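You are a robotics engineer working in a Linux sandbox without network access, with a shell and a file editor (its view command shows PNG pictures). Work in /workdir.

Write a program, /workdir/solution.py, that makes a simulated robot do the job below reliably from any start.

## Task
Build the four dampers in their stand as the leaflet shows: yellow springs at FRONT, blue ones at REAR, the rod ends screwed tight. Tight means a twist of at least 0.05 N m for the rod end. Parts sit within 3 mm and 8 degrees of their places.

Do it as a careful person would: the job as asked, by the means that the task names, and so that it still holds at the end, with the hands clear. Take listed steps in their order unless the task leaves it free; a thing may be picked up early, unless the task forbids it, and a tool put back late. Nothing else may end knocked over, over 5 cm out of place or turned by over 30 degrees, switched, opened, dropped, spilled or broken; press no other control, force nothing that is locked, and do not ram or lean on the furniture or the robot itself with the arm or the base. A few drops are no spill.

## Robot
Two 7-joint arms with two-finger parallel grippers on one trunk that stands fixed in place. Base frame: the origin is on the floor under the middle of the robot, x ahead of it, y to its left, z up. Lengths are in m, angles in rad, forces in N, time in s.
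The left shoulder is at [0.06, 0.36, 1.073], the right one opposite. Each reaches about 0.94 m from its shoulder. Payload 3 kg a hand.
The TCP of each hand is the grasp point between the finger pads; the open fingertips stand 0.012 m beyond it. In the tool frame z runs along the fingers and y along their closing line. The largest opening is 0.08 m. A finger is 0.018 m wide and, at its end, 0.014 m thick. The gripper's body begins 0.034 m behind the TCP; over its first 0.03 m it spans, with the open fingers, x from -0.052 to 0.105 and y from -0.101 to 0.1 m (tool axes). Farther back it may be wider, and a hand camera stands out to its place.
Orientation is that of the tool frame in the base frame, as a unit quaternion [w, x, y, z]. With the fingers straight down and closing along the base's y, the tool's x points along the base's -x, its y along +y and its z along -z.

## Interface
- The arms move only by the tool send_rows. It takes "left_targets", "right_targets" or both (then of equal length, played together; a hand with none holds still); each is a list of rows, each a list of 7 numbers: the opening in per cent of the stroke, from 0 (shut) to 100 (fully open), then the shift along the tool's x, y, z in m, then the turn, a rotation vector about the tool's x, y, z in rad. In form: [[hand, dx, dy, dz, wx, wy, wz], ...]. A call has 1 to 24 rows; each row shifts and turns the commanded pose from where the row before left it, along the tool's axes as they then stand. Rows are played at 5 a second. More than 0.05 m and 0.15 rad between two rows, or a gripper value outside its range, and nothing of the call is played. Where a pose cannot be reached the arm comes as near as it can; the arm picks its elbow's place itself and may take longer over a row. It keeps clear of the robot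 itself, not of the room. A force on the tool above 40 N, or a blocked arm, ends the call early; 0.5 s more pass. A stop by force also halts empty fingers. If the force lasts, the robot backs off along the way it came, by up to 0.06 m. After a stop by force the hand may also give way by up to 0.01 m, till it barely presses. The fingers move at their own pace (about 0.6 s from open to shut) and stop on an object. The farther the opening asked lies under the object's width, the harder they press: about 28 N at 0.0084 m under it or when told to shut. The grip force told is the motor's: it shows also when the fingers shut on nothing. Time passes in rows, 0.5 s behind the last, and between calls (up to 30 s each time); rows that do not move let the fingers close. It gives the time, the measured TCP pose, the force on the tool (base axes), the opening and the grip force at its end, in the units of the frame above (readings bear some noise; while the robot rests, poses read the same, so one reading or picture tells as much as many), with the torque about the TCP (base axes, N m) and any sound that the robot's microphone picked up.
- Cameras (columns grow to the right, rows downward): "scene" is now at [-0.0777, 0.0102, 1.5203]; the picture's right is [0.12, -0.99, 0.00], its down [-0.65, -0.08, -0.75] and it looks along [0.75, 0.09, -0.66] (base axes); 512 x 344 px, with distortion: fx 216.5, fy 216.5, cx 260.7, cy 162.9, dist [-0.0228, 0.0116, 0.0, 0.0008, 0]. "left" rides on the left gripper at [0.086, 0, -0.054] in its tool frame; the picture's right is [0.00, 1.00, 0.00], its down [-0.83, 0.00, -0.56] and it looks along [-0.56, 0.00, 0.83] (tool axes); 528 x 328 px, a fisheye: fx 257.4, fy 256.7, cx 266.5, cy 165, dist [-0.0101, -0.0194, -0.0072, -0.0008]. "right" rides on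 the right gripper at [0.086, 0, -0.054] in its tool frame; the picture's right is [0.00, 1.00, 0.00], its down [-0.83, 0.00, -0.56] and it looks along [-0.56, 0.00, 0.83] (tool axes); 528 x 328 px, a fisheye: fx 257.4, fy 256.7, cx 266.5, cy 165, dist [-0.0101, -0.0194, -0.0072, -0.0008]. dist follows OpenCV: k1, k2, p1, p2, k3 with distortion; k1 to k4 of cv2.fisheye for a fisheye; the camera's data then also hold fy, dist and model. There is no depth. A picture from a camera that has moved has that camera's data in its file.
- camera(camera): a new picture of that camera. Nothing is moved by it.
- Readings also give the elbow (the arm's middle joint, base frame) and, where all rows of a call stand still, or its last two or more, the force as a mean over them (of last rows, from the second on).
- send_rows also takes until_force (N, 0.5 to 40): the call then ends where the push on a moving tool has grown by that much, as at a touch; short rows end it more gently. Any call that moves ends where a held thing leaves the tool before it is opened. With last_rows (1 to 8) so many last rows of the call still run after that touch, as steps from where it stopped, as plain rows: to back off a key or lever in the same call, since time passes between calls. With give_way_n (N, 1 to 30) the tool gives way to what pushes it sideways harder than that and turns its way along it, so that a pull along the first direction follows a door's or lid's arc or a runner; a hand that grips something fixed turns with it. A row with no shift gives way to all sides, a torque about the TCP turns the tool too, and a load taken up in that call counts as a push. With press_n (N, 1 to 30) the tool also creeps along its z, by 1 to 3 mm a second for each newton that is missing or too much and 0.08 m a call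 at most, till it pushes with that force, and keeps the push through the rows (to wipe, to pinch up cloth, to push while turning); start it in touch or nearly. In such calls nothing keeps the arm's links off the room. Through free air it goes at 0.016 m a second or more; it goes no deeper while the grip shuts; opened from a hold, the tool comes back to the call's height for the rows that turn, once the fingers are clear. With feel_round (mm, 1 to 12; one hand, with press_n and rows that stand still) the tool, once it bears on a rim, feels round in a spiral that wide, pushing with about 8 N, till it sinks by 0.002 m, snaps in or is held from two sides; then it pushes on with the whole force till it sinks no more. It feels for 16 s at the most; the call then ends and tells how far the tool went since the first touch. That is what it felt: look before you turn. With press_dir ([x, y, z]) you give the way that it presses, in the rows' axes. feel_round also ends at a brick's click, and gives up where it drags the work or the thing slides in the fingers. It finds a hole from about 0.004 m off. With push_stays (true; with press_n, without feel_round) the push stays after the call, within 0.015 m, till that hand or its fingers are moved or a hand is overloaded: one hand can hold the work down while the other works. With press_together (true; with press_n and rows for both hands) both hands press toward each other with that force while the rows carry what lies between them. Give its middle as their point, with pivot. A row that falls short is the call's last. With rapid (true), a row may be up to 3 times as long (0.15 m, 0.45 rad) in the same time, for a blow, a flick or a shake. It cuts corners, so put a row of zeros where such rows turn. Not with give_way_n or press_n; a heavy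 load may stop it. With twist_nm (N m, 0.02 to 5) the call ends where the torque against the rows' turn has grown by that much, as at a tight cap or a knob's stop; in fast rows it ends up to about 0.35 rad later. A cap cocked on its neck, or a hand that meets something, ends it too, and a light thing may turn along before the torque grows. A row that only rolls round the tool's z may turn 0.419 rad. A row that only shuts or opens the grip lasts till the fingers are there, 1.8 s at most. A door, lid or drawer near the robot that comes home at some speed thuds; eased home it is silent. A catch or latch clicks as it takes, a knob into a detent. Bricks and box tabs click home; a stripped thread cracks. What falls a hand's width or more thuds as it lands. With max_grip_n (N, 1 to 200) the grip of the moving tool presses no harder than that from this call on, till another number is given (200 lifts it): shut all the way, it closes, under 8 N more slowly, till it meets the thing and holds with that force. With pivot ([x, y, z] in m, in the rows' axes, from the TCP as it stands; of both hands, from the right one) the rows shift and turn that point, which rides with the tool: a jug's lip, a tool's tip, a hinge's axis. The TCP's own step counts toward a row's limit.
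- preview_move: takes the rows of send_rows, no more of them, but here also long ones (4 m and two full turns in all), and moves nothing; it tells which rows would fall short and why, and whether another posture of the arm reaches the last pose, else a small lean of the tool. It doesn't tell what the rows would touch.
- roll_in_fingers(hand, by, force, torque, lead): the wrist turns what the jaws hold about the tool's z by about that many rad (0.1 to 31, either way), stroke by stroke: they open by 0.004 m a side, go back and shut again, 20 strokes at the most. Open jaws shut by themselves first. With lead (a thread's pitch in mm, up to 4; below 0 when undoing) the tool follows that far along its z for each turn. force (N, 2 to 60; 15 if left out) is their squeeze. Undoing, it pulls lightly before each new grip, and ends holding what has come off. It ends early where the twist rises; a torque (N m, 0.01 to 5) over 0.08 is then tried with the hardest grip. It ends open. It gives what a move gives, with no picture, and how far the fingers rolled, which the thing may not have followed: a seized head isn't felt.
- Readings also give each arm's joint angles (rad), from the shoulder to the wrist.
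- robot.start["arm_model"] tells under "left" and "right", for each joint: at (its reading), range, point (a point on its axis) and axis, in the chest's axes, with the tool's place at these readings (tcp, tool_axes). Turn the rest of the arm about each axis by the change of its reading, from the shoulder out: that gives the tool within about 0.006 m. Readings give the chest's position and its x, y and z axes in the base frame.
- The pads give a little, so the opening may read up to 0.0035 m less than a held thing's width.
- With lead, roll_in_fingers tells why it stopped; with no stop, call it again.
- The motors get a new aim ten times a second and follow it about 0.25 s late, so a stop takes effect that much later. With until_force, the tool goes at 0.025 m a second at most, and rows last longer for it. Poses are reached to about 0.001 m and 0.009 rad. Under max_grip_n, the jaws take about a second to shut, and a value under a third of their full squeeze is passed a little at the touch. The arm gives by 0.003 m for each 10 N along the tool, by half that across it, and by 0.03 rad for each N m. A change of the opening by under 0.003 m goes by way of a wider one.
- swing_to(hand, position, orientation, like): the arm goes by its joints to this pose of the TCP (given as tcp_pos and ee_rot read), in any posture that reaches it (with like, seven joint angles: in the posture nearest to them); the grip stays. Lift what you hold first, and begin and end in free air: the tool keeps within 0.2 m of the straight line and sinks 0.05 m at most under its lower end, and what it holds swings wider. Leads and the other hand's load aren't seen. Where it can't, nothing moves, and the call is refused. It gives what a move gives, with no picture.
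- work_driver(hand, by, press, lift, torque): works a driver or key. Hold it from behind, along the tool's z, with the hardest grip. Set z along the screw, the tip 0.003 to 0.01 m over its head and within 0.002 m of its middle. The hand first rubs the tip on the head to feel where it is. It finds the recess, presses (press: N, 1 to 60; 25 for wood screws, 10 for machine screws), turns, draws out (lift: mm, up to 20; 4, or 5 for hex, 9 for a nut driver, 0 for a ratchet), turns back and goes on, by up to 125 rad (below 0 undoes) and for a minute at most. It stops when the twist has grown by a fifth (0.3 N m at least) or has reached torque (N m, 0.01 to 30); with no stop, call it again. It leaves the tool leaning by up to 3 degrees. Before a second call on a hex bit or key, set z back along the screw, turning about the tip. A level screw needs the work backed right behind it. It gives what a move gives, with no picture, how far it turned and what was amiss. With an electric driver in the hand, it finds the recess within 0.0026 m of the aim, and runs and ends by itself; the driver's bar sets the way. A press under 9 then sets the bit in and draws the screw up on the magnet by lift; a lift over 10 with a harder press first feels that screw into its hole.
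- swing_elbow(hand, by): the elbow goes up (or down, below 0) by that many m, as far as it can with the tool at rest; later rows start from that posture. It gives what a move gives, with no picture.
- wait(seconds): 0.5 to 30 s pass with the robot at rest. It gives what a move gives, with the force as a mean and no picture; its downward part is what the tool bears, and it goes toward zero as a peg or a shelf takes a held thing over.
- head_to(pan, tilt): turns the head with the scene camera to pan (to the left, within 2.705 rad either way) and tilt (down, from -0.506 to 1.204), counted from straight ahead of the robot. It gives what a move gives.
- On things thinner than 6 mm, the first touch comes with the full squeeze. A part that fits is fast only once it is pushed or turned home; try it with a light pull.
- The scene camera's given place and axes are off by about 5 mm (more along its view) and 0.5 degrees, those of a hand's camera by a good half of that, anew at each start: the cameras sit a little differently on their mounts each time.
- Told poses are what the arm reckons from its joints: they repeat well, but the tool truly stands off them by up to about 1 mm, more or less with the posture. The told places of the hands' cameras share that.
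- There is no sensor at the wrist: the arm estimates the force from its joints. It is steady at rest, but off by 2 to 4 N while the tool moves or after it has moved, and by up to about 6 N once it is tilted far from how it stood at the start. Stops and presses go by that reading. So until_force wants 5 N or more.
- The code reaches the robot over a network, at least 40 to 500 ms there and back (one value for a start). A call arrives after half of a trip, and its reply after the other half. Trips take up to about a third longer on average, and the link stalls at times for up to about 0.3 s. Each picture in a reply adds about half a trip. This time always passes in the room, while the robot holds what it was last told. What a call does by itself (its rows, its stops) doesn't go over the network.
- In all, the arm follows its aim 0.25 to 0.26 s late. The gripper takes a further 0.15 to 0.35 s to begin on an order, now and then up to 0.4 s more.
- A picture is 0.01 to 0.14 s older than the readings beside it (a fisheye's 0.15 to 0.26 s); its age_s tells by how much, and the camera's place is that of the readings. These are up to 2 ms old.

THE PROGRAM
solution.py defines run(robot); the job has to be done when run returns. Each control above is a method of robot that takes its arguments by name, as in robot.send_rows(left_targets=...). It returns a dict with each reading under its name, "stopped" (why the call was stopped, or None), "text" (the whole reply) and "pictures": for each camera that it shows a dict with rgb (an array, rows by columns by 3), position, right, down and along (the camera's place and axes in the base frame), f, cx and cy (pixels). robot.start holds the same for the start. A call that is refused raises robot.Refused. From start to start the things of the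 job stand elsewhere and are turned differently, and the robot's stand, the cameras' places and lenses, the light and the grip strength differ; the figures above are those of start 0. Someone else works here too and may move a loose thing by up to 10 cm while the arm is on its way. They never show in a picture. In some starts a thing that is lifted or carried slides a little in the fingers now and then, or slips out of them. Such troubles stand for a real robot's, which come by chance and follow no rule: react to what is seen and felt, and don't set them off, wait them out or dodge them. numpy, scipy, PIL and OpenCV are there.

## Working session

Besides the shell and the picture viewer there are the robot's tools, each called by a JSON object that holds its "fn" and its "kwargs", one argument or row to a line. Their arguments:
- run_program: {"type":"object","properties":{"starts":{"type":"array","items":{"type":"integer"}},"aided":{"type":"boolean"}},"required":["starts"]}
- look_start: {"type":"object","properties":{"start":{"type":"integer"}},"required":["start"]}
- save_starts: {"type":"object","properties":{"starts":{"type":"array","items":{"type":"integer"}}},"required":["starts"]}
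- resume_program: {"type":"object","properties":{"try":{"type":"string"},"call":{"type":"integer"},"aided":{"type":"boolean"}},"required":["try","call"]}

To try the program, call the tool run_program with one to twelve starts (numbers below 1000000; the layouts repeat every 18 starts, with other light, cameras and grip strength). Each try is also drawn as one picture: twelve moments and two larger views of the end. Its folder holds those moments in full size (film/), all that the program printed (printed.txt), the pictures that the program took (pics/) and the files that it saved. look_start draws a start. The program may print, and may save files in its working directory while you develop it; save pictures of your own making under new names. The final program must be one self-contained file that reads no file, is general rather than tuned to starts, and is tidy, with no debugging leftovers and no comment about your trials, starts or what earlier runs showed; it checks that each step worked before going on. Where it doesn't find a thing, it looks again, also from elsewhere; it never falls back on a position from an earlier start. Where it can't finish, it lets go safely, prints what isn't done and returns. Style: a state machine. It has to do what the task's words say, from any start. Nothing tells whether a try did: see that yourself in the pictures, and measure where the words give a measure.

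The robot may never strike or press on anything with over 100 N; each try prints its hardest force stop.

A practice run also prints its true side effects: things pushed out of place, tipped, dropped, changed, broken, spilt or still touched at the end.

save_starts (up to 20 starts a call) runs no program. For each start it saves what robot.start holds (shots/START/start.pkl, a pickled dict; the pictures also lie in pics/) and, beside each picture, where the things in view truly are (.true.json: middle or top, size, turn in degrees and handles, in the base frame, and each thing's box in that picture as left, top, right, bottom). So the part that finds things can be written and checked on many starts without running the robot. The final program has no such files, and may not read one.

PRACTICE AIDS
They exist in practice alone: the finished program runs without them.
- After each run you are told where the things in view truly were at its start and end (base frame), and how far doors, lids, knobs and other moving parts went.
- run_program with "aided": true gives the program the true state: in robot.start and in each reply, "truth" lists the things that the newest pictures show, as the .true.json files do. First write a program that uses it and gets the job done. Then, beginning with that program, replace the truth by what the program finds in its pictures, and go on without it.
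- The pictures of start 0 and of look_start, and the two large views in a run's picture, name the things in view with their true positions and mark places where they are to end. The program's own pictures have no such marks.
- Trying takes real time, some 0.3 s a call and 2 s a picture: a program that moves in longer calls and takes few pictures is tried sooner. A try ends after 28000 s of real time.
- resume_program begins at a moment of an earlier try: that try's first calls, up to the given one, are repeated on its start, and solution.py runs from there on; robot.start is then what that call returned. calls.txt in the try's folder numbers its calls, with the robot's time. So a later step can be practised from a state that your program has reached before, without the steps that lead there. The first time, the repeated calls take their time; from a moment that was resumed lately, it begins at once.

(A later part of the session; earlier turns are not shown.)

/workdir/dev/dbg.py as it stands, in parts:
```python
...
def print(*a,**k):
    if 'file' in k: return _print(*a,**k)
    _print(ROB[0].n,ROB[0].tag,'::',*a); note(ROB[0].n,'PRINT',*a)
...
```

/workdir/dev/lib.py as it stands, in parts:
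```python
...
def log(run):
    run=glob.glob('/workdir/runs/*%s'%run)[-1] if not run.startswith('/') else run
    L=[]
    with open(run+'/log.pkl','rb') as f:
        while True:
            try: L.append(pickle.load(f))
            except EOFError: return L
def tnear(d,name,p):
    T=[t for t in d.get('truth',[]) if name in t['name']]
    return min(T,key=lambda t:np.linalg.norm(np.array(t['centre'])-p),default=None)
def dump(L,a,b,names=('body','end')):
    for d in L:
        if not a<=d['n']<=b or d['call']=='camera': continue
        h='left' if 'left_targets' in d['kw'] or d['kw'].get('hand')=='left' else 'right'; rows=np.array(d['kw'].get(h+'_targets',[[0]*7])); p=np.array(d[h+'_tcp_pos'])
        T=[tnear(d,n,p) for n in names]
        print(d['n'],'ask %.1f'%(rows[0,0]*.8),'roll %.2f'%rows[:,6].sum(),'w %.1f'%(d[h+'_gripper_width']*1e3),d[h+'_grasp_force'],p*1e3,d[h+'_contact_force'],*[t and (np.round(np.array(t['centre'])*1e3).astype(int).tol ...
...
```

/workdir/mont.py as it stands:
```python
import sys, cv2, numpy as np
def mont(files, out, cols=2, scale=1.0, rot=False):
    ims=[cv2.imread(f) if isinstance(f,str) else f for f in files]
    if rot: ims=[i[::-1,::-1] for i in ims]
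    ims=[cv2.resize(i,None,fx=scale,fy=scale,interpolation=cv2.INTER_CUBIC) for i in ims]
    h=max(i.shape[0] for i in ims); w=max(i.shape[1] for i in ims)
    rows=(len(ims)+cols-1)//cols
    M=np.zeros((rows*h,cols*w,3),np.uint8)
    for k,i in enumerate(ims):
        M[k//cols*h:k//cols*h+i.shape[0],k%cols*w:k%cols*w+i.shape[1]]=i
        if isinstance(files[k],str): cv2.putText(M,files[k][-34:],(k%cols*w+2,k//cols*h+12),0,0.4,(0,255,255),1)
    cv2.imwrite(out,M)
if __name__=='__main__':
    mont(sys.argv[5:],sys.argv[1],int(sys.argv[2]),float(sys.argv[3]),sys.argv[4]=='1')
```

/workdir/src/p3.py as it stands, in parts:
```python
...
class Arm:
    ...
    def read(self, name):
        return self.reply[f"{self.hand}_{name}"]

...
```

```bash
cd /workdir && cat src/p4.py; cat dev/spy.py dev/dbg.py dev/lib.py
```

```text
# ---------------------------------------------------------------- the job

class Job:
    """The state machine. Each state is a method that gives the next state."""

    def __init__(self, robot):
        self.robot = robot
        self.arms = {hand: Arm(robot, hand) for hand in HANDS}
        self.arm = self.arms["left"]
        self.stand = {}  # the stand's x, y, z and yaw, as each arm sees them
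        self.todo = list(STEPS)
        self.built = [[] for _ in range(4)]  # the kinds in each socket, from the bottom up
        self.stock = []  # parts seen on the bench
        self.grasp = None
        self.held = None  # the part between the fingers, in the tool frame
        self.failures = Counter()

    def run(self):
        state = self.next_step
        while state:
            try:
                state = state()
            except (Trouble, self.robot.Refused) as trouble:
                print(f"{state.__name__}: {trouble}")
                self.failures[len(self.todo)] += 1
                if state == self.finish:
                    break
                state = self.recover if self.failures[len(self.todo)] < 8 else self.finish
        for what, socket in self.todo:
            print(f"Not done: {what} of damper {socket + 1}, counted from FRONT.")
        if not self.todo:
            print("All four dampers are built and tight.")

    # ------------------------------------------------------------ helpers

    def park(self, arm):
        place = np.array([0.5, 0.45 * SIDE[arm.hand], 1.0])
        if np.linalg.norm(arm.aim - place) > 0.01:
            arm.travel(place, tool_axes(0, 0.1))

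    def use(self, hand):
        """Gives the bench to one arm."""
        self.park(self.arms[HANDS[hand == "left"]])
        self.arm = self.arms[hand]
        return self.arm

    def seat(self, kind, socket, view=None):
        """A part where it belongs. A view ties that place to the arm's present posture."""
        stand = self.stand[self.arm.hand]
        if view:
            seen, _, share = fit_stand([view], stand, STAND_ONLY)
            stand = seen if share > 0.45 else stand
        axes = turn(UP * (stand[3] + np.pi / 2))
        return Part(kind, stand[:3] + axes @ [(1.5 - socket) * SOCKET_PITCH, 0, KINDS[kind].seat], axes)

    def damper(self, socket, view=None):
        """What is built in a socket, but for the rod end, as one part."""
        kinds = self.built[socket][:3]
        shape = [(z + (KINDS[kind].seat - KINDS["body"].seat) / MM, *rest)
                 for kind in kinds for z, *rest in KINDS[kind].shape[:1 if len(kinds) > 1 else None]]
        seat = self.seat("body", socket, view)
        return Part("body", seat.foot, seat.axes, shape)

    def things(self):
        return self.stock + [self.seat(kind, socket) for socket, kinds in enumerate(self.built) for kind in kinds]

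    def survey(self, attempt):
        """Pictures of this arm's half of the bench, from other places at each attempt."""
        side, views = SIDE[self.arm.hand], []
        for ahead, aside, yaw in ((-0.155, 0.36, 0.0), (-0.04, 0.26, -0.3), (-0.12, 0.1, 0.0)):
            place = BENCH_MIDDLE + [ahead, aside * side, 0.24] + 0.04 * min(attempt, 1) * heading(2.4 * attempt)
            self.arm.travel(place, tool_axes(yaw * side + 0.4 * np.sin(2 * attempt), 0.05))
            views.append(self.arm.look())
        return views

    def look_round(self, place, yaws=(-0.5, 0.5)):
        """Pictures of a place in the stand from two sides."""
        views = []
        for yaw in self.arm.azimuth(place) + np.array(yaws):
            self.arm.travel(np.r_[place[:2], CARRY_HEIGHT] - 0.025 * heading(yaw), tool_axes(yaw, 0.2))
            views.append(self.arm.look())
        return views

    def in_hand(self):
        place, axes = self.arm.pose()
        return self.held.posed(place + axes @ self.held.foot, axes @ self.held.axes)

    def note_held(self, part):
        place, axes = self.arm.pose()
        self.held = part.posed((part.foot - place) @ axes, axes.T @ part.axes)

    def close_on(self, part, height):
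        """Comes down over a part and grips it."""
        self.arm.move(part.at(height), step=0.005, until_force=15)
        self.arm.settle(part.at(height))
        self.arm.set_jaws(KINDS[part.kind].jaws[2])
        if not self.arm.holds(part.kind):
            raise Trouble(f"the fingers did not get the {part.kind}")
        self.note_held(part)

    def check_grip(self):
        if not self.arm.holds(self.held.kind):
            raise Trouble(f"the {self.held.kind} slipped out of the fingers")

    def let_go(self):
        """Takes the load off the part, then opens."""
        self.arm.push(self.arm.pose()[0] + UP * 0.0004)
        self.arm.set_jaws(KINDS[self.held.kind].jaws[0])
        self.held = None

    def measure_held(self, view):
        """Finds how the part sits in the fingers: it may have slid or tipped."""
        part, (place, axes) = self.in_hand(), self.arm.pose()
        frame = turn(UP * self.arm.yaw_of(place, axes))
        pivot = (place - part.foot) @ part.axes[:, 2]
        if part.kind == "cup":
            part = Part("cup", part.foot, part.axes, HELD_CUP)
        found = best_match([view], [part], shifts_within((0.0015, 0.001, 0.0005), 0.0005, frame))
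        tips = [part.turned(turn(frame[:, 1] * tip), pivot) for tip in (np.arange(-12, 13) * 0.025 if pivot > 0.03 else [0])]
        slid = best_match([view], tips, shifts_within((0, 0.001, 0.014), 0.0005, frame) - UP * 0.01)
        if slid.match > found.match + 0.1:
            found = fit_part([view], slid, np.array([0.0003, 0.0005, 0.002, 0.01, 0.02, 0.0]), frame, pivot)
        else:
            found = fit_part([view], part, np.array([0.0004, 0.0005, 0.0003, 0.01, 0.0008 / pivot, 0.0]), frame, pivot)
        if found.match < 0.3:
            raise Trouble(f"the {part.kind} is not seen between the fingers")
        self.note_held(found)

    # ------------------------------------------------------------ states

    def next_step(self):
        if len(self.stand) < 2:
            return self.find_stand
        if not self.todo:
            return self.inspect
        return self.tighten if self.todo[0][0] == "tightening" else self.find_part

    def find_stand(self):
        """Measures the stand with one arm, and with it the mount of that arm's camera."""
        arm = self.use("left" if "right" in self.stand else "right")
        guess = spot_stand(self.survey(self.failures[len(self.todo)]))
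        if guess is None:
            raise Trouble("the stand is not seen")
        side, views = SIDE[arm.hand], []
        for yaw, pitch, back in ((0, 0.4, 0.09), (0.9, 0, 0.02), (0, -0.25, 0.02), (-1.3, 0.2, 0.05), (-2.4, 0, 0.01)):
            arm.move(guess[:3] + [-0.01, 0.02 * side, 0.135] - back * heading(yaw * side), tool_axes(yaw * side, pitch))
            views.append(arm.look())
        stand, mount, share = fit_stand(views, guess, STAND_AND_MOUNT)
        if share < 0.72:
            raise Trouble("the stand is not seen clearly")
        self.stand[arm.hand], arm.mount = stand, mount
        return self.next_step

    def find_part(self):
        kind, socket = self.todo[0]
        arm = self.use(KINDS[kind].hand)
        if not any(part.kind == kind for part in self.stock):
            views = self.survey(self.failures[len(self.todo)])
            level = self.stand[arm.hand][2]
            middle = BENCH_MIDDLE + [0, 0.45 * BENCH_HALF[1] * SIDE[arm.hand], 0]
            self.stock = []
            for name in KINDS:
                if KINDS[name].hand == arm.hand and any(what == name for what, _ in self.todo):
                    poses = [Part(name, UP * (level + KINDS[name].tray), turn(UP * yaw))
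                             for yaw in middles(0, np.pi, 3 if name == "rod end" else 1)]
                    self.stock += tray_row(spot_parts(views, poses, middle, BENCH_HALF * [1, 0.55]))
        grasps = [plan_grasp(arm, part, self.seat(kind, socket), self.things()) for part in self.stock if part.kind == kind]
        self.grasp = min(grasps, key=lambda grasp: grasp.cost, default=None)
        if self.grasp is None or self.grasp.cost >= 100:
            raise Trouble(f"no {kind} is seen within reach")
        return self.pick_part

    def pick_part(self):
        arm, (_, part, height, axes, _) = self.arm, self.grasp
        kind = KINDS[part.kind]
        arm.opening = kind.jaws[0]
        arm.travel(part.foot + UP * (part.length + 0.03), axes)
        views = [arm.look()]
        self.stock.remove(part)
        part = best_match(views, [part], shifts_within((0.004, 0.004, 0), 0.0005))
        part = fit_part(views, part, np.array([0.002, 0.002, 0.0002, 0.002, 0.002, 0.0]))
        if part.match < kind.match - 0.05:
            raise Trouble(f"the {part.kind} is no longer where it was")
        self.grasp = self.grasp._replace(part=part)
        self.close_on(part, height)
        return self.carry_part

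    def carry_part(self):
        arm, (kind, socket) = self.arm, self.todo[0]
        arm.move(arm.aim + UP * 0.03, step=0.008)
        self.check_grip()
        over = self.seat(kind, socket).foot + UP * (KINDS[kind].entry + 0.03)
        arm.travel(over - self.grasp.place @ self.held.foot, self.grasp.place)
        self.check_grip()
        return self.insert_part

    def insert_part(self):
        """Lowers the part to its seat; where it catches, looks again and tries a little to the side."""
        arm, (kind, socket) = self.arm, self.todo[0]
        entry, axes = KINDS[kind].entry, arm.axes
        nudges = [(0, 0, 0), (0, 0, 0), (1, 0, 0), (-1, 0, 0), (0, 1, 0), (0, -1, 0), (2, 0, 0), (-2, 0, 0)]
        if kind == "body":
            nudges[2:2] = [(0, 0, 1), (0, 0, -1)]
            nudges += [(0, 0, twist) for twist in (2, -2, 3, -3, 4, -4)]
        for ahead, aside, twist in nudges:
            view = arm.look()
            self.measure_held(view)
            if self.in_hand().lean() > 0.06:
                axes = tipped(axes @ self.held.axes[:, 2]).T @ axes
            turned = turn(UP * 0.14 * twist) @ axes
            place = (self.seat(kind, socket, view).foot - turned @ self.held.foot
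                     + turn(UP * arm.yaw_of(arm.aim, axes)) @ [ahead, aside, 0] * 0.0013)
            arm.settle(place + UP * (entry + 0.005), turned)
            high = arm.lower(place)
            self.check_grip()
            if high < 0.003 and (kind != "rod end" or self.lifts_damper(socket)):
                self.let_go()
                return self.check_part
            arm.move(place + UP * (max(entry, high) + 0.008), step=0.004)
        raise Trouble(f"the {kind} does not go in")

    def lifts_damper(self, socket):
        """Tries with a light pull whether the rod end has taken the thread."""
        arm, rest = self.arm, self.arm.pose()[0]
        arm.push(rest + UP * 0.005)
        view = arm.look()
        damper = self.damper(socket, view)
        found = best_match([view], [damper], shifts_within((0.0005, 0.001, 0.004), 0.0005) + UP * 0.0025)
        lifted = found.foot[2] - damper.foot[2] > 0.0022
        if lifted:
            arm.lower(rest)
        return lifted

    def check_part(self):
        arm, (kind, socket) = self.arm, self.todo[0]
        arm.move(np.r_[arm.aim[:2], CARRY_HEIGHT - 0.035], step=0.008)
        view = arm.look()
        seat = self.seat(kind, socket, view)
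        poses = [seat.turned(turn(UP * yaw)) for yaw in middles(0, np.pi, 12 if kind == "rod end" else 1) - np.pi / 2]
        found = best_match([view], poses, shifts_within((0.0015, 0.0015, 0.001), 0.0005))
        if found.match < KINDS[kind].match - 0.1:
            raise Trouble(f"the {kind} is not seen in its place")
        self.built[socket].append(kind)
        self.todo.pop(0)
        return self.next_step

    def tighten(self):
        """Screws a rod end down, with the jaws as a spanner that is lifted off between strokes."""
        socket = self.todo[0][1]
        top = self.seat("rod end", socket).at(0.03)
        arm = self.use(max(HANDS, key=lambda hand: self.arms[hand].slack(top, tool_axes())))
        arm.opening = 0.02
        views = self.look_round(top)
        seat = self.seat("rod end", socket, views[-1])
        end = best_match(views, [seat.turned(turn(UP * yaw)) for yaw in middles(0, np.pi, 24)],
                         shifts_within((0.001, 0.001, 0.003), 0.0005) - UP * 0.002)
        end = fit_part(views, end, np.array([0.0005, 0.0005, 0.001, 0.005, 0.005, 0.1]))
        if end.match < 0.5:
            raise Trouble("the rod end is not seen on its rod")
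        eye, gap = end.yaw(), 0.011
        first = arm.azimuth(top) + np.pi / 2
        last = first - np.pi - 0.3
        sunk = np.clip(seat.foot[2] - end.foot[2], 0, THREAD_TRAVEL)
        for _ in range(24):
            yaw = first + 0.2 - (first + 0.2 - eye) % np.pi
            place = seat.at(0.029 - min(sunk, THREAD_TRAVEL))
            arm.opening = 0.02
            arm.move(place + UP * 0.014, tool_axes(yaw), swing=0.14)
            arm.settle(place, step=0.005)
            arm.set_gap(gap)
            limit = SNUG if gap > 0.01 else TIGHT
            while yaw > last + 0.05 and arm.twist() < limit and arm.width() < 0.013:
                angle = arm.roll(min(0.1 if limit == TIGHT else 0.3 if arm.twist() > 0.018 else 0.87, yaw - last))
                yaw, sunk = yaw - angle, sunk + angle * THREAD_LEAD
            reached = arm.twist() >= limit or arm.width() >= 0.013
            for _ in range(12):
                if arm.read("grasp_force") < 1.5:
                    break
                yaw -= arm.roll(-0.1)
            eye = yaw + (0.3 if limit == SNUG else 0.15)
            arm.move(place, tool_axes(eye))
            arm.move(place + UP * 0.014, step=0.004)
            if reached and limit == TIGHT:
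                self.todo.pop(0)
                return self.next_step
            gap = 0.0087 if reached else gap
        raise Trouble("the rod end does not get tight")

    def inspect(self):
        return self.finish

    def recover(self):
        self.stock = []
        if self.held is not None and self.arm.holds(self.held.kind):
            return self.put_back
        self.held = None
        self.arm.set_jaws(max(self.arm.opening, 0.03))
        self.arm.rise()
        return self.next_step

    def put_back(self):
        place = self.grasp.part.foot - self.grasp.pick @ self.held.foot
        self.arm.travel(place + UP * 0.03, self.grasp.pick)
        self.arm.lower(place)
        self.let_go()
        return self.recover

    def finish(self):
        if self.held is not None and self.arm.holds(self.held.kind):
            self.put_back()
        for arm in self.arms.values():
            self.park(arm)


def run(robot):
    Job(robot).run()
import pickle
class Spy:
    def __init__(s,robot): s.r=robot; s.start=robot.start; s.Refused=robot.Refused; s.n=0; s.log=[]; s.truth=robot.start.get('truth',[]); s.w={h:robot.start[h+'_gripper_width'] for h in HANDS}; s.tag=''
    def __getattr__(s,name):
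        def f(**kw):
            o=getattr(s.r,name)(**kw); s.n+=1; s.truth=o.get('truth',[])
            d={k:v for k,v in o.items() if k not in('pictures',)}; d.update(call=name,kw=kw,n=s.n,tag=s.tag)
            if name=='camera': d['pic']=o['pictures'][kw['camera']]; d['opening']=s.w.get(kw['camera'])
            else: s.w={h:o[h+'_gripper_width'] for h in HANDS}
            if o.get('stopped') and not (s.tag.startswith('tighten') and 'held' in o['stopped']): print('STOP',o['stopped'].split(';')[0][:90])
            with open('log.pkl','ab') as fh: pickle.dump(d,fh)
            return o
        return f

_run=run
def _hook(name,after):
    f=getattr(Job,name)
    def g(self,*a,**k):
        if not a: self.robot.tag='%s %s %s'%((name,)+(self.todo[0] if self.todo else ('-','-')))
        pre=self.held; r=f(self,*a,**k)
        if after: after(self,r,pre,*a)
        return r
    g.__name__=name; setattr(Job,name,g)
def note(*a):
    with open('notes.txt','a') as f: print(*a,file=f)
np.set_printoptions(suppress=True,linewidth=200,precision=1)
for n in [n for n in vars(Job) if n in('find_stand','find_part','pick_part','carry_part','insert_part','check_part','tighten','inspect','recover','put_back','finish','reseat','find_stray','pick_stray','shift_stray','examine','straighten')]: _hook(n,None)
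_hook('measure_held',lambda s,r,pre,v:note(s.robot.n,s.robot.tag,'held',s.held.foot*1e3,'d',(s.held.foot-pre.foot)*1e3,'lean %.1f'%np.degrees(s.in_hand().lean())))
_hook('lifts_damper',lambda s,r,pre,k:note(s.robot.n,s.robot.tag,'lifted',r))
_low=Arm.lower
def _l(self,p): h=_low(self,p); note(self.robot.n,self.robot.tag,'high %.1f'%(h*1e3)); return h
Arm.lower=_l
ROB=[]
def _wrapf(name):
    f=globals()[name]
    def g(views,p,*a,**k):
        r=f(views,p,*a,**k); R=ROB[0]
        if not R.tag.startswith('find'): q=p[0] if isinstance(p,list) else p; note(R.n,R.tag,name,r.kind,'m %.2f'%r.match,r.foot*1e3,'d',(r.foot-q.foot)*1e3,'yaw %.0f lean %.0f'%(np.degrees(r.yaw()),np.degrees(r.lean())))
        return r
    globals()[name]=g
_wrapf('best_match'); _wrapf('fit_part')
_print=print
def print(*a,**k):
    if 'file' in k: return _print(*a,**k)
    _print(ROB[0].n,ROB[0].tag,'::',*a); note(ROB[0].n,'PRINT',*a)
def _state(self):
    with open('states.pkl','ab') as f: pickle.dump(dict(n=self.robot.n,stand=self.stand,todo=self.todo,built=self.built,mount={h:a.mount for h,a in self.arms.items()}),f)
_hook('next_step',lambda s,r,pre:_state(s))
def run(robot):
    ROB[:]=[Spy(robot)]; _run(ROB[0])
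import glob,json,pickle,sys,time,os
sys.path[:0]=['/workdir','/workdir/dev']
for f in ['p0','c0','p1','p2','p3','p4']:
    if os.path.exists('/workdir/src/%s.py'%f): exec(compile(open('/workdir/src/%s.py'%f).read(),'/workdir/src/%s.py'%f,'exec'))
np.set_printoptions(suppress=True,linewidth=200,precision=2)
from mont import mont
def loadp(png):
    p=json.load(open(png[:-4]+'.json')); p['rgb']=cv2.imread(png)[...,::-1].copy(); return p
def gam(im,g=0.6): return (255*(np.clip(im,0,255)/255.)**g).astype(np.uint8)[...,::-1].copy()
def log(run):
    run=glob.glob('/workdir/runs/*%s'%run)[-1] if not run.startswith('/') else run
    L=[]
    with open(run+'/log.pkl','rb') as f:
        while True:
            try: L.append(pickle.load(f))
            except EOFError: return L
def tnear(d,name,p):
    T=[t for t in d.get('truth',[]) if name in t['name']]
    return min(T,key=lambda t:np.linalg.norm(np.array(t['centre'])-p),default=None)
def dump(L,a,b,names=('body','end')):
    for d in L:
        if not a<=d['n']<=b or d['call']=='camera': continue
        h='left' if 'left_targets' in d['kw'] or d['kw'].get('hand')=='left' else 'right'; rows=np.array(d['kw'].get(h+'_targets',[[0]*7])); p=np.array(d[h+'_tcp_pos'])
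        T=[tnear(d,n,p) for n in names]
        print(d['n'],'ask %.1f'%(rows[0,0]*.8),'roll %.2f'%rows[:,6].sum(),'w %.1f'%(d[h+'_gripper_width']*1e3),d[h+'_grasp_force'],p*1e3,d[h+'_contact_force'],*[t and (np.round(np.array(t['centre'])*1e3).astype(int).tolist(),t['yaw'],t['tilt']) for t in T],'STOP' if d['stopped'] else '')
def dump2(L,a,b):
    for p,d in zip(L,L[1:]):
        if not a<=d['n']<=b or d['call']=='camera': continue
        h='left' if 'left_targets' in d['kw'] or d['kw'].get('hand')=='left' else 'right'; rows=np.array(d['kw'].get(h+'_targets',[[0]*7])); P=np.array(d[h+'_tcp_pos'])
        R=Rotation.from_quat(np.roll(d[h+'_ee_rot'],-1)).as_matrix(); y=np.degrees(np.arctan2(-R[0,1],R[1,1])); e,b_=tnear(d,'end',P),tnear(d,'body',P)
        print(d['n'],'dt %.1f ask %.1f'%(d['time']-p.get('time',0),rows[0,0]*.8),'roll %.2f'%rows[:,6].sum(),'w %.1f'%(d[h+'_gripper_width']*1e3),d[h+'_grasp_force'],'eye',e['yaw'],'off %.0f'%wrap(e['yaw']-y,180),'body',b_['yaw'],b_['tilt'],'tz',d[h+'_torque'][2],'STOP' if d['stopped'] else '')
KIND={'damper body':'body','damper spring':'yellow spring','spring cup':'cup','rod end':'rod end'}
def tpart(t):
    p=Part(KIND[t['name']],np.array(t['centre']),turn(UP*np.radians(t['yaw']))); p.foot=p.foot-UP*p.length/2; return p
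def zoom(v,parts,size=300,half=None,g=0.7,txt=''):
    p=parts[0]; P=p.outline(v.place)[0]; px=v.project(P); c=(px.max(0)+px.min(0))/2; half=half or (px.max(0)-px.min(0)).max()*0.65; s=size/2/half
    M=np.array([[-s,0,size/2+s*c[0]],[0,-s,size/2+s*c[1]]]); im=gam(cv2.warpAffine(v.image,M,(size,size),flags=cv2.INTER_CUBIC),g)
    for p,col in zip(parts,[(0,0,255),(0,255,0),(255,0,255),(255,255,0)]*4):
        for q in v.project(p.outline(v.place)[0])@M[:,:2].T+M[:,2]: cv2.circle(im,tuple(np.round(q).astype(int).tolist()),1,col,-1)
    cv2.putText(im,txt,(2,12),0,0.4,(0,255,255)); return im
def data(): return pickle.load(open('/workdir/tmp/data.pkl','rb'))
def view(d,M): return View(d['pic'],M[d['kw']['camera']],d['opening'])
```

```bash
cd /workdir && ls runs/034_start3 runs/034_start7; tail -45 runs/034_start3/notes.txt | cut -c1-200; cat runs/034_start3/printed.txt | tail -30
```

```text
runs/034_start3:
calls.txt
film
film.png
log.pkl
notes.txt
pics
printed.txt
solution.py
states.pkl

runs/034_start7:
calls.txt
film
film.png
log.pkl
notes.txt
pics
printed.txt
solution.py
states.pkl
318 insert_part rod end 1 best_match rod end m 0.65 [764.5  61.9 876. ] d [-0.  -0.5  0. ] yaw 180 lean 0
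318 insert_part rod end 1 fit_part rod end m 0.56 [764.5  62.6 876. ] d [0.1 0.2 0. ] yaw 180 lean 0
318 insert_part rod end 1 held [ 6.9  0.4 22.9] d [-0.1  0.2 -0. ] lean 0.2
321 insert_part rod end 1 high 0.1
323 insert_part rod end 1 best_match body m 0.89 [765.3  61.8 753.4] d [ 0.  -0.5  4. ] yaw 90 lean 0
325 insert_part rod end 1 high 0.0
325 insert_part rod end 1 lifted True
329 check_part rod end 1 best_match rod end m 0.89 [766.   61.6 842.8] d [ 1.  -1.  -0.5] yaw 7 lean 0
333 pick_part rod end 2 best_match rod end m 1.00 [ 665.1 -201.4  752.5] d [1. 0. 0.] yaw -109 lean 0
333 pick_part rod end 2 fit_part rod end m 1.00 [ 665.1 -201.2  752.5] d [0.  0.2 0. ] yaw -109 lean 0
341 insert_part rod end 2 best_match rod end m 0.74 [764.8   5.9 876.4] d [ 0.  -0.5  0.5] yaw -180 lean 0
341 insert_part rod end 2 best_match rod end m 0.74 [764.8   5.9 876.4] d [ 0.  -0.5  0.5] yaw -180 lean 0
341 insert_part rod end 2 fit_part rod end m 0.66 [765.3   6.6 876.1] d [0.6 0.2 0.2] yaw -180 lean 1
341 insert_part rod end 2 held [ 1.5  0.5 21.7] d [-0.6  0.2 -0.1] lean 1.1
344 insert_part rod end 2 high 0.2
346 insert_part rod end 2 best_match body m 0.85 [764.2   7.1 753.5] d [-0.5  0.5  4. ] yaw 90 lean 0
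348 insert_part rod end 2 high -0.2
348 insert_part rod end 2 lifted True
352 check_part rod end 2 best_match rod end m 0.91 [764.   7. 844.] d [-1.   0.5  0.5] yaw 7 lean 0
356 pick_part rod end 3 best_match rod end m 1.00 [ 650.8 -243.   752.3] d [0.5 0.  0. ] yaw -109 lean 0
356 pick_part rod end 3 fit_part rod end m 1.00 [ 650.8 -242.5  752.4] d [-0.   0.5  0. ] yaw -109 lean 0
364 insert_part rod end 3 best_match rod end m 0.63 [765.8 -48.8 875.8] d [ 1.   1.  -0.5] yaw 180 lean 0
364 insert_part rod end 3 best_match rod end m 0.62 [764.8 -48.8 876.8] d [0.  1.  0.5] yaw 180 lean 0
364 insert_part rod end 3 fit_part rod end m 0.56 [764.6 -49.3 876.3] d [-0.2  0.5  0. ] yaw 180 lean 0
364 insert_part rod end 3 held [-0.1  0.3 21.4] d [ 0.2  0.4 -0. ] lean 0.1
370 insert_part rod end 3 high -4.7
372 insert_part rod end 3 best_match body m 0.08 [765.1 -50.3 752. ] d [ 0.  -1.   2.5] yaw 90 lean 0
375 insert_part rod end 3 high -0.5
375 insert_part rod end 3 lifted True
379 check_part rod end 3 best_match rod end m 0.04 [763.3 -51.  842.4] d [-1.5 -1.5 -1. ] yaw 172 lean 0
379 PRINT check_part: the rod end is not seen in its place
387 PRINT find_part: no rod end is seen within reach
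394 PRINT find_part: no rod end is seen within reach
404 pick_part rod end 3 best_match rod end m 0.44 [ 856.1 -182.5  751.9] d [-4. -3.  0.] yaw 20 lean 0
404 pick_part rod end 3 fit_part rod end m 0.32 [ 857.8 -181.7  751.9] d [1.7 0.8 0. ] yaw 20 lean 0
404 PRINT pick_part: the rod end is no longer where it was
412 PRINT find_part: no rod end is seen within reach
419 PRINT find_part: no rod end is seen within reach
426 PRINT find_part: no rod end is seen within reach
433 PRINT find_part: no rod end is seen within reach
434 PRINT Not done: rod end of damper 4, counted from FRONT.
434 PRINT Not done: tightening of damper 4, counted from FRONT.
434 PRINT Not done: tightening of damper 3, counted from FRONT.
434 PRINT Not done: tightening of damper 2, counted from FRONT.
434 PRINT Not done: tightening of damper 1, counted from FRONT.
379 check_part rod end 3 :: check_part: the rod end is not seen in its place
387 find_part rod end 3 :: find_part: no rod end is seen within reach
394 find_part rod end 3 :: find_part: no rod end is seen within reach
404 pick_part rod end 3 :: pick_part: the rod end is no longer where it was
412 find_part rod end 3 :: find_part: no rod end is seen within reach
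419 find_part rod end 3 :: find_part: no rod end is seen within reach
426 find_part rod end 3 :: find_part: no rod end is seen within reach
433 find_part rod end 3 :: find_part: no rod end is seen within reach
434 finish rod end 3 :: Not done: rod end of damper 4, counted from FRONT.
434 finish rod end 3 :: Not done: tightening of damper 4, counted from FRONT.
434 finish rod end 3 :: Not done: tightening of damper 3, counted from FRONT.
434 finish rod end 3 :: Not done: tightening of damper 2, counted from FRONT.
434 finish rod end 3 :: Not done: tightening of damper 1, counted from FRONT.
```

View /workdir/start0/pics/000_scene.png

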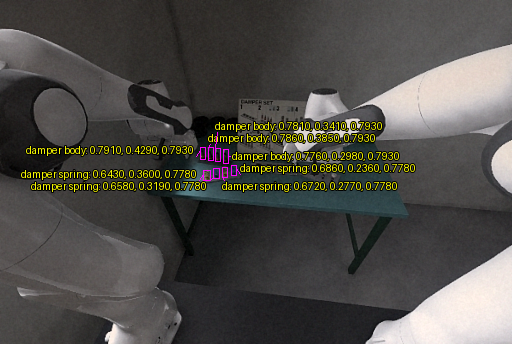

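```bash
cd /workdir && cat > /tmp/a.py <<'E'
exec(open('dev/lib.py').read())
L=log('034_start3')
last=None
for d in L:
    t=tnear(d,'body',np.array([.765,-.05,.8]))
    if t and np.linalg.norm(np.array(t['centre'])-[.765,-.05,.8])<0.03:
        s=(np.round(np.array(t['centre'])*1e3).astype(int).tolist(),t['yaw'],t['tilt'])
        if s!=last: print(d['n'],d['tag'],d['call'],s, np.array(d.get('right_tcp_pos',[0,0,0]))*1e3, d.get('right_gripper_width'))
        last=s
E
python3 /tmp/a.py | tail -30
```

```text
54 insert_part body 3 send_rows ([766, -49, 813], -90.0, 0) [ 500.2 -449.9 1000.5] 0.08
55 insert_part body 3 send_rows ([765, -49, 813], -90.0, 0) [ 500.2 -449.9 1000.5] 0.08
56 insert_part body 3 send_rows ([765, -50, 813], -90.0, 0) [ 500.2 -449.9 1000.5] 0.08
57 insert_part body 3 send_rows ([765, -50, 798], -90.0, 0) [ 500.1 -449.9 1000.6] 0.08
58 insert_part body 3 send_rows ([765, -50, 798], -90.0, 1) [ 500.1 -449.9 1000.6] 0.08
60 insert_part body 3 send_rows ([765, -50, 797], -90.0, 0) [ 500.2 -449.9 1000.5] 0.08
173 insert_part blue spring 3 send_rows ([765, -50, 798], -90.0, 0) [ 500.4 -449.8 1000.5] 0.08
174 insert_part blue spring 3 send_rows ([765, -50, 797], -90.0, 0) [ 500.4 -449.8 1000.5] 0.08
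175 insert_part blue spring 3 send_rows ([765, -50, 798], -90.0, 0) [ 500.5 -449.8 1000.4] 0.08
176 insert_part blue spring 3 send_rows ([765, -50, 797], -90.0, 0) [ 500.5 -449.8 1000.4] 0.08
366 insert_part rod end 3 send_rows ([756, -49, 799], -90.0, 11) [764.5 -49.9 864.4] 0.0089
371 insert_part rod end 3 send_rows ([757, -49, 799], -90.0, 11) [764.4 -50.  865.1] 0.0089
377 insert_part rod end 3 send_rows ([754, -52, 800], -90.0, 15) [765.5 -49.9 860. ] 0.022
```

```bash
cd /workdir && cat > /tmp/a.py <<'E'
exec(open('dev/lib.py').read())
L=log('034_start3')
dump(L,356,380,('body','cup','end'))
for d in L:
    if d['n'] in (366,367): print(d['kw'], d['text'][:600])
dump(L,340,350,('body','cup','end'))
E
python3 /tmp/a.py | cut -c1-900
```

```text
357 ask 22.0 roll 0.00 w 21.9 0.0 [ 650.4 -242.2  772.9] [-1.8, 0.4, -1.5] ([765, -50, 797], -90.0, 0) ([766, -50, 832], -109.0, 0) ([651, -243, 765], -108.0, 0) 
358 ask 22.0 roll 0.00 w 21.9 0.2 [ 650.4 -242.3  773.1] [-2.1, 0.2, -1.2] ([765, -50, 797], -90.0, 0) ([766, -50, 832], -109.0, 0) ([651, -243, 765], -108.0, 0) 
359 ask 4.0 roll 0.00 w 8.9 12.4 [ 650.6 -242.6  773.8] [-1.6, 0.7, -1.1] ([765, -50, 797], -90.0, 0) ([766, -50, 832], -109.0, 0) ([650, -243, 765], -108.0, 0) 
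360 ask 4.0 roll 0.00 w 8.9 11.8 [ 650.6 -242.6  803.4] [-3.1, -0.1, 0.4] ([765, -50, 797], -90.0, 0) ([766, -50, 832], -109.0, 0) ([650, -243, 794], -108.0, 0) 
361 ask 4.0 roll 0.00 w 8.9 12.0 [ 650.2 -243.2  930.3] [-0.1, 1.0, -1.5] ([765, -50, 797], -90.0, 0) ([766, -50, 832], -109.0, 0) ([650, -243, 921], -108.0, 0) 
362 ask 4.0 roll 1.25 w 8.9 12.5 [764.4 -50.3 931.1] [-0.6, -0.4, -0.7] ([765, -50, 797], -90.0, 0) ([766, -50, 832], -109.0, 0) ([764, -50, 922], -179.0, 0) 
363 ask 4.0 roll 0.00 w 8.9 12.9 [764.5 -49.6 897.7] [0.0, 0.7, -0.8] ([765, -50, 797], -90.0, 0) ([766, -50, 832], -109.0, 0) ([764, -49, 889], -180.0, 0) 
365 ask 4.0 roll 0.00 w 8.9 11.1 [764.4 -49.8 873.5] [-1.5, -0.4, -1.0] ([765, -50, 797], -90.0, 0) ([766, -50, 832], -109.0, 0) ([764, -49, 864], -180.0, 0) 
366 ask 4.0 roll 0.00 w 8.9 11.6 [764.5 -49.9 864.4] [-2.0, 0.9, -0.7] ([756, -49, 799], -90.0, 11) ([749, -49, 833], -110.0, 11) ([763, -50, 856], -178.0, 25) 
367 ask 4.0 roll 0.00 w 8.9 12.2 [764.3 -50.  863.1] [-0.8, 0.5, -1.5] ([756, -49, 799], -90.0, 11) ([749, -49, 833], -110.0, 11) ([763, -50, 855], -178.0, 25) 
368 ask 4.0 roll 0.00 w 8.9 12.2 [764.4 -50.  862.2] [0.1, 0.7, -1.0] ([756, -49, 799], -90.0, 11) ([749, -49, 833], -110.0, 11) ([763, -50, 854], -178.0, 25) 
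369 ask 4.0 roll 0.00 w 8.9 11.6 [764.3 -50.  861.3] [0.4, 0.5, -1.7] ([756, -49, 799], -90.0, 11) ([749, -49, 833], -110.0, 11) ([763, -50, 852], -178.0, 25) 
370 ask 4.0 roll 0.00 w 8.9 12.1 [764.6 -50.  860.3] [0.3, 0.4, -1.1] ([756, -49, 799], -90.0, 11) ([749, -49, 833], -110.0, 11) ([763, -50, 852], -178.0, 25) 
371 ask 4.0 roll 0.00 w 8.9 12.1 [764.4 -50.  865.1] [-1.0, 1.3, -1.0] ([757, -49, 799], -90.0, 11) ([749, -49, 833], -110.0, 11) ([763, -50, 856], -178.0, 25) 
373 ask 4.0 roll 0.00 w 8.9 11.8 [764.9 -50.2 860.2] [-0.8, 1.4, 0.5] ([757, -49, 799], -90.0, 11) ([749, -49, 833], -110.0, 10) ([764, -50, 851], -178.0, 25) 
374 ask 4.0 roll 0.00 w 8.9 12.1 [765.1 -50.2 859.9] [-0.2, 1.2, 3.1] ([757, -49, 799], -90.0, 11) ([749, -49, 833], -110.0, 8) ([764, -50, 851], -178.0, 25) 
375 ask 4.0 roll 0.00 w 8.9 12.2 [765.5 -49.9 859.8] [-0.3, 1.3, 3.4] ([757, -49, 799], -90.0, 11) ([750, -49, 833], -110.0, 8) ([764, -50, 851], -178.0, 25) 
376 ask 4.0 roll 0.00 w 8.9 11.5 [765.5 -49.9 860. ] [-0.7, 1.4, 0.5] ([757, -49, 799], -90.0, 11) ([750, -49, 833], -110.0, 10) ([764, -50, 851], -178.0, 25) 
377 ask 22.0 roll 0.00 w 22.0 0.0 [765.5 -49.9 860. ] [-0.6, 1.5, -0.6] ([754, -52, 800], -90.0, 15) ([745, -55, 833], -111.0, 15) ([765, 7, 856], 180.0, 0) 
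378 ask 22.0 roll 0.00 w 22.0 0.0 [766.  -50.3 895.4] [-0.4, 0.3, -1.0] ([754, -52, 800], -90.0, 15) ([745, -55, 833], -111.0, 15) ([765, 7, 856], 180.0, 0) 
380 ask 30.0 roll 0.00 w 30.0 0.2 [766.  -50.3 895.4] [-0.8, 0.6, -0.9] ([754, -52, 800], -90.0, 15) ([745, -55, 833], -111.0, 15) ([765, 7, 856], 180.0, 0) 
{'right_targets': [[5.0, -0.0, 0.0, 0.0031, 0.0, 0.0, 0.0], [5.0, -0.0, 0.0, 0.0031, 0.0, 0.0, 0.0], [5.0, -0.0, 0.0, 0.0031, 0.0, 0.0, 0.0], [5.0, 0.0, 0.0, 0.0, 0.0, 0.0, 0.0]], 'until_force': 14} time: 639.1
left_tcp_pos: [0.4997, 0.4494, 1.0006]
left_ee_rot: [0.048, -0.001, 0.999, -0.002]
left_contact_force: [0.7, 0.1, -0.4]
left_torque: [-0.05, 0.03, 0.02]
left_gripper_width: 0.0336
left_grasp_force: 0.1
left_joint angles: [-0.218, -0.241, 0.012, 2.562, 0.038, 0.728, -0.234]
left_elbow: [0.0651, 0.3603, 1.4]
right_tcp_pos: [0.7645, -0.0499, 0.8644]
right_ee_rot: [0.001, 0.004, 1.0, 0.0]
right_contact_force: [-2.0, 0.9, -0.7]
right_torque: [-0.09, -0.2, 0.05]
right_gripper_width: 0.0089
right_grasp_force: 11.6
right_joint angles: [0.267, 0.974, 0.237, 1.121, -0.225, 1.068, 0.518]
righ
{'right_targets': [[5.0, -0.0, 0.0, 0.0009, 0.0, 0.0, 0.0], [5.0, 0.0, 0.0, 0.0, 0.0, 0.0, 0.0]], 'until_force': 14} time: 640.2
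left_tcp_pos: [0.4997, 0.4494, 1.0006]
left_ee_rot: [0.048, -0.001, 0.999, -0.002]
left_contact_force: [0.8, 0.4, -0.6]
left_torque: [-0.06, -0.01, 0.09]
left_gripper_width: 0.0336
left_grasp_force: 0.1
left_joint angles: [-0.218, -0.241, 0.012, 2.562, 0.038, 0.728, -0.234]
left_elbow: [0.0651, 0.3603, 1.4]
right_tcp_pos: [0.7643, -0.05, 0.8631]
right_ee_rot: [0.001, 0.004, 1.0, 0.0]
right_contact_force: [-0.8, 0.5, -1.5]
right_torque: [0.0, -0.09, 0.04]
right_gripper_width: 0.0089
right_grasp_force: 12.2
right_joint angles: [0.267, 0.976, 0.237, 1.121, -0.225, 1.068, 0.518]
right_
340 ask 4.0 roll 0.00 w 8.9 13.8 [764.6   6.1 897.8] [-0.8, 0.3, -0.2] ([765, 6, 797], -90.0, 0) ([765, 6, 832], -130.0, 0) ([764, 6, 889], 180.0, 4) 
342 ask 4.0 roll 0.00 w 8.9 13.7 [763.9   6.3 873.3] [0.0, 0.9, 0.1] ([765, 6, 797], -90.0, 0) ([765, 6, 832], -130.0, 0) ([764, 7, 864], 180.0, 4) 
343 ask 4.0 roll 0.00 w 8.9 13.3 [764.2   5.9 865.4] [-1.2, 1.2, 0.8] ([764, 7, 798], -90.0, 0) ([764, 7, 833], -129.0, 0) ([764, 6, 856], 180.0, 1) 
344 ask 4.0 roll 0.00 w 8.9 13.4 [764.3   6.1 865.4] [-0.7, 1.2, 2.1] ([764, 7, 798], -90.0, 0) ([764, 7, 833], -129.0, 0) ([764, 7, 856], 180.0, 1) 
345 ask 4.0 roll 0.00 w 8.9 13.9 [764.1   6.1 870. ] [-1.7, -0.3, -1.9] ([764, 7, 802], -90.0, 1) ([764, 6, 837], -129.0, 1) ([764, 6, 861], 180.0, 1) 
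347 ask 4.0 roll 0.00 w 8.9 13.9 [764.    5.8 865.2] [0.0, -0.5, 1.6] ([764, 7, 798], -90.0, 0) ([764, 6, 833], -129.0, 0) ([764, 6, 856], 180.0, 1) 
348 ask 4.0 roll 0.00 w 8.9 13.7 [764.2   5.9 865.2] [0.2, -0.7, 4.3] ([764, 7, 798], -90.0, 0) ([764, 7, 833], -129.0, 0) ([764, 7, 856], 180.0, 1) 
349 ask 4.0 roll 0.00 w 8.9 13.2 [764.2   5.8 865.2] [0.2, -0.4, 1.0] ([764, 7, 798], -90.0, 0) ([764, 6, 833], -129.0, 0) ([764, 7, 856], 180.0, 0) 
350 ask 22.0 roll 0.00 w 21.9 0.2 [764.2   5.8 865.2] [0.3, -0.6, 0.1] ([765, 7, 797], -90.0, 0) ([765, 7, 832], -129.0, 0) ([765, 7, 856], 180.0, 0) 
```

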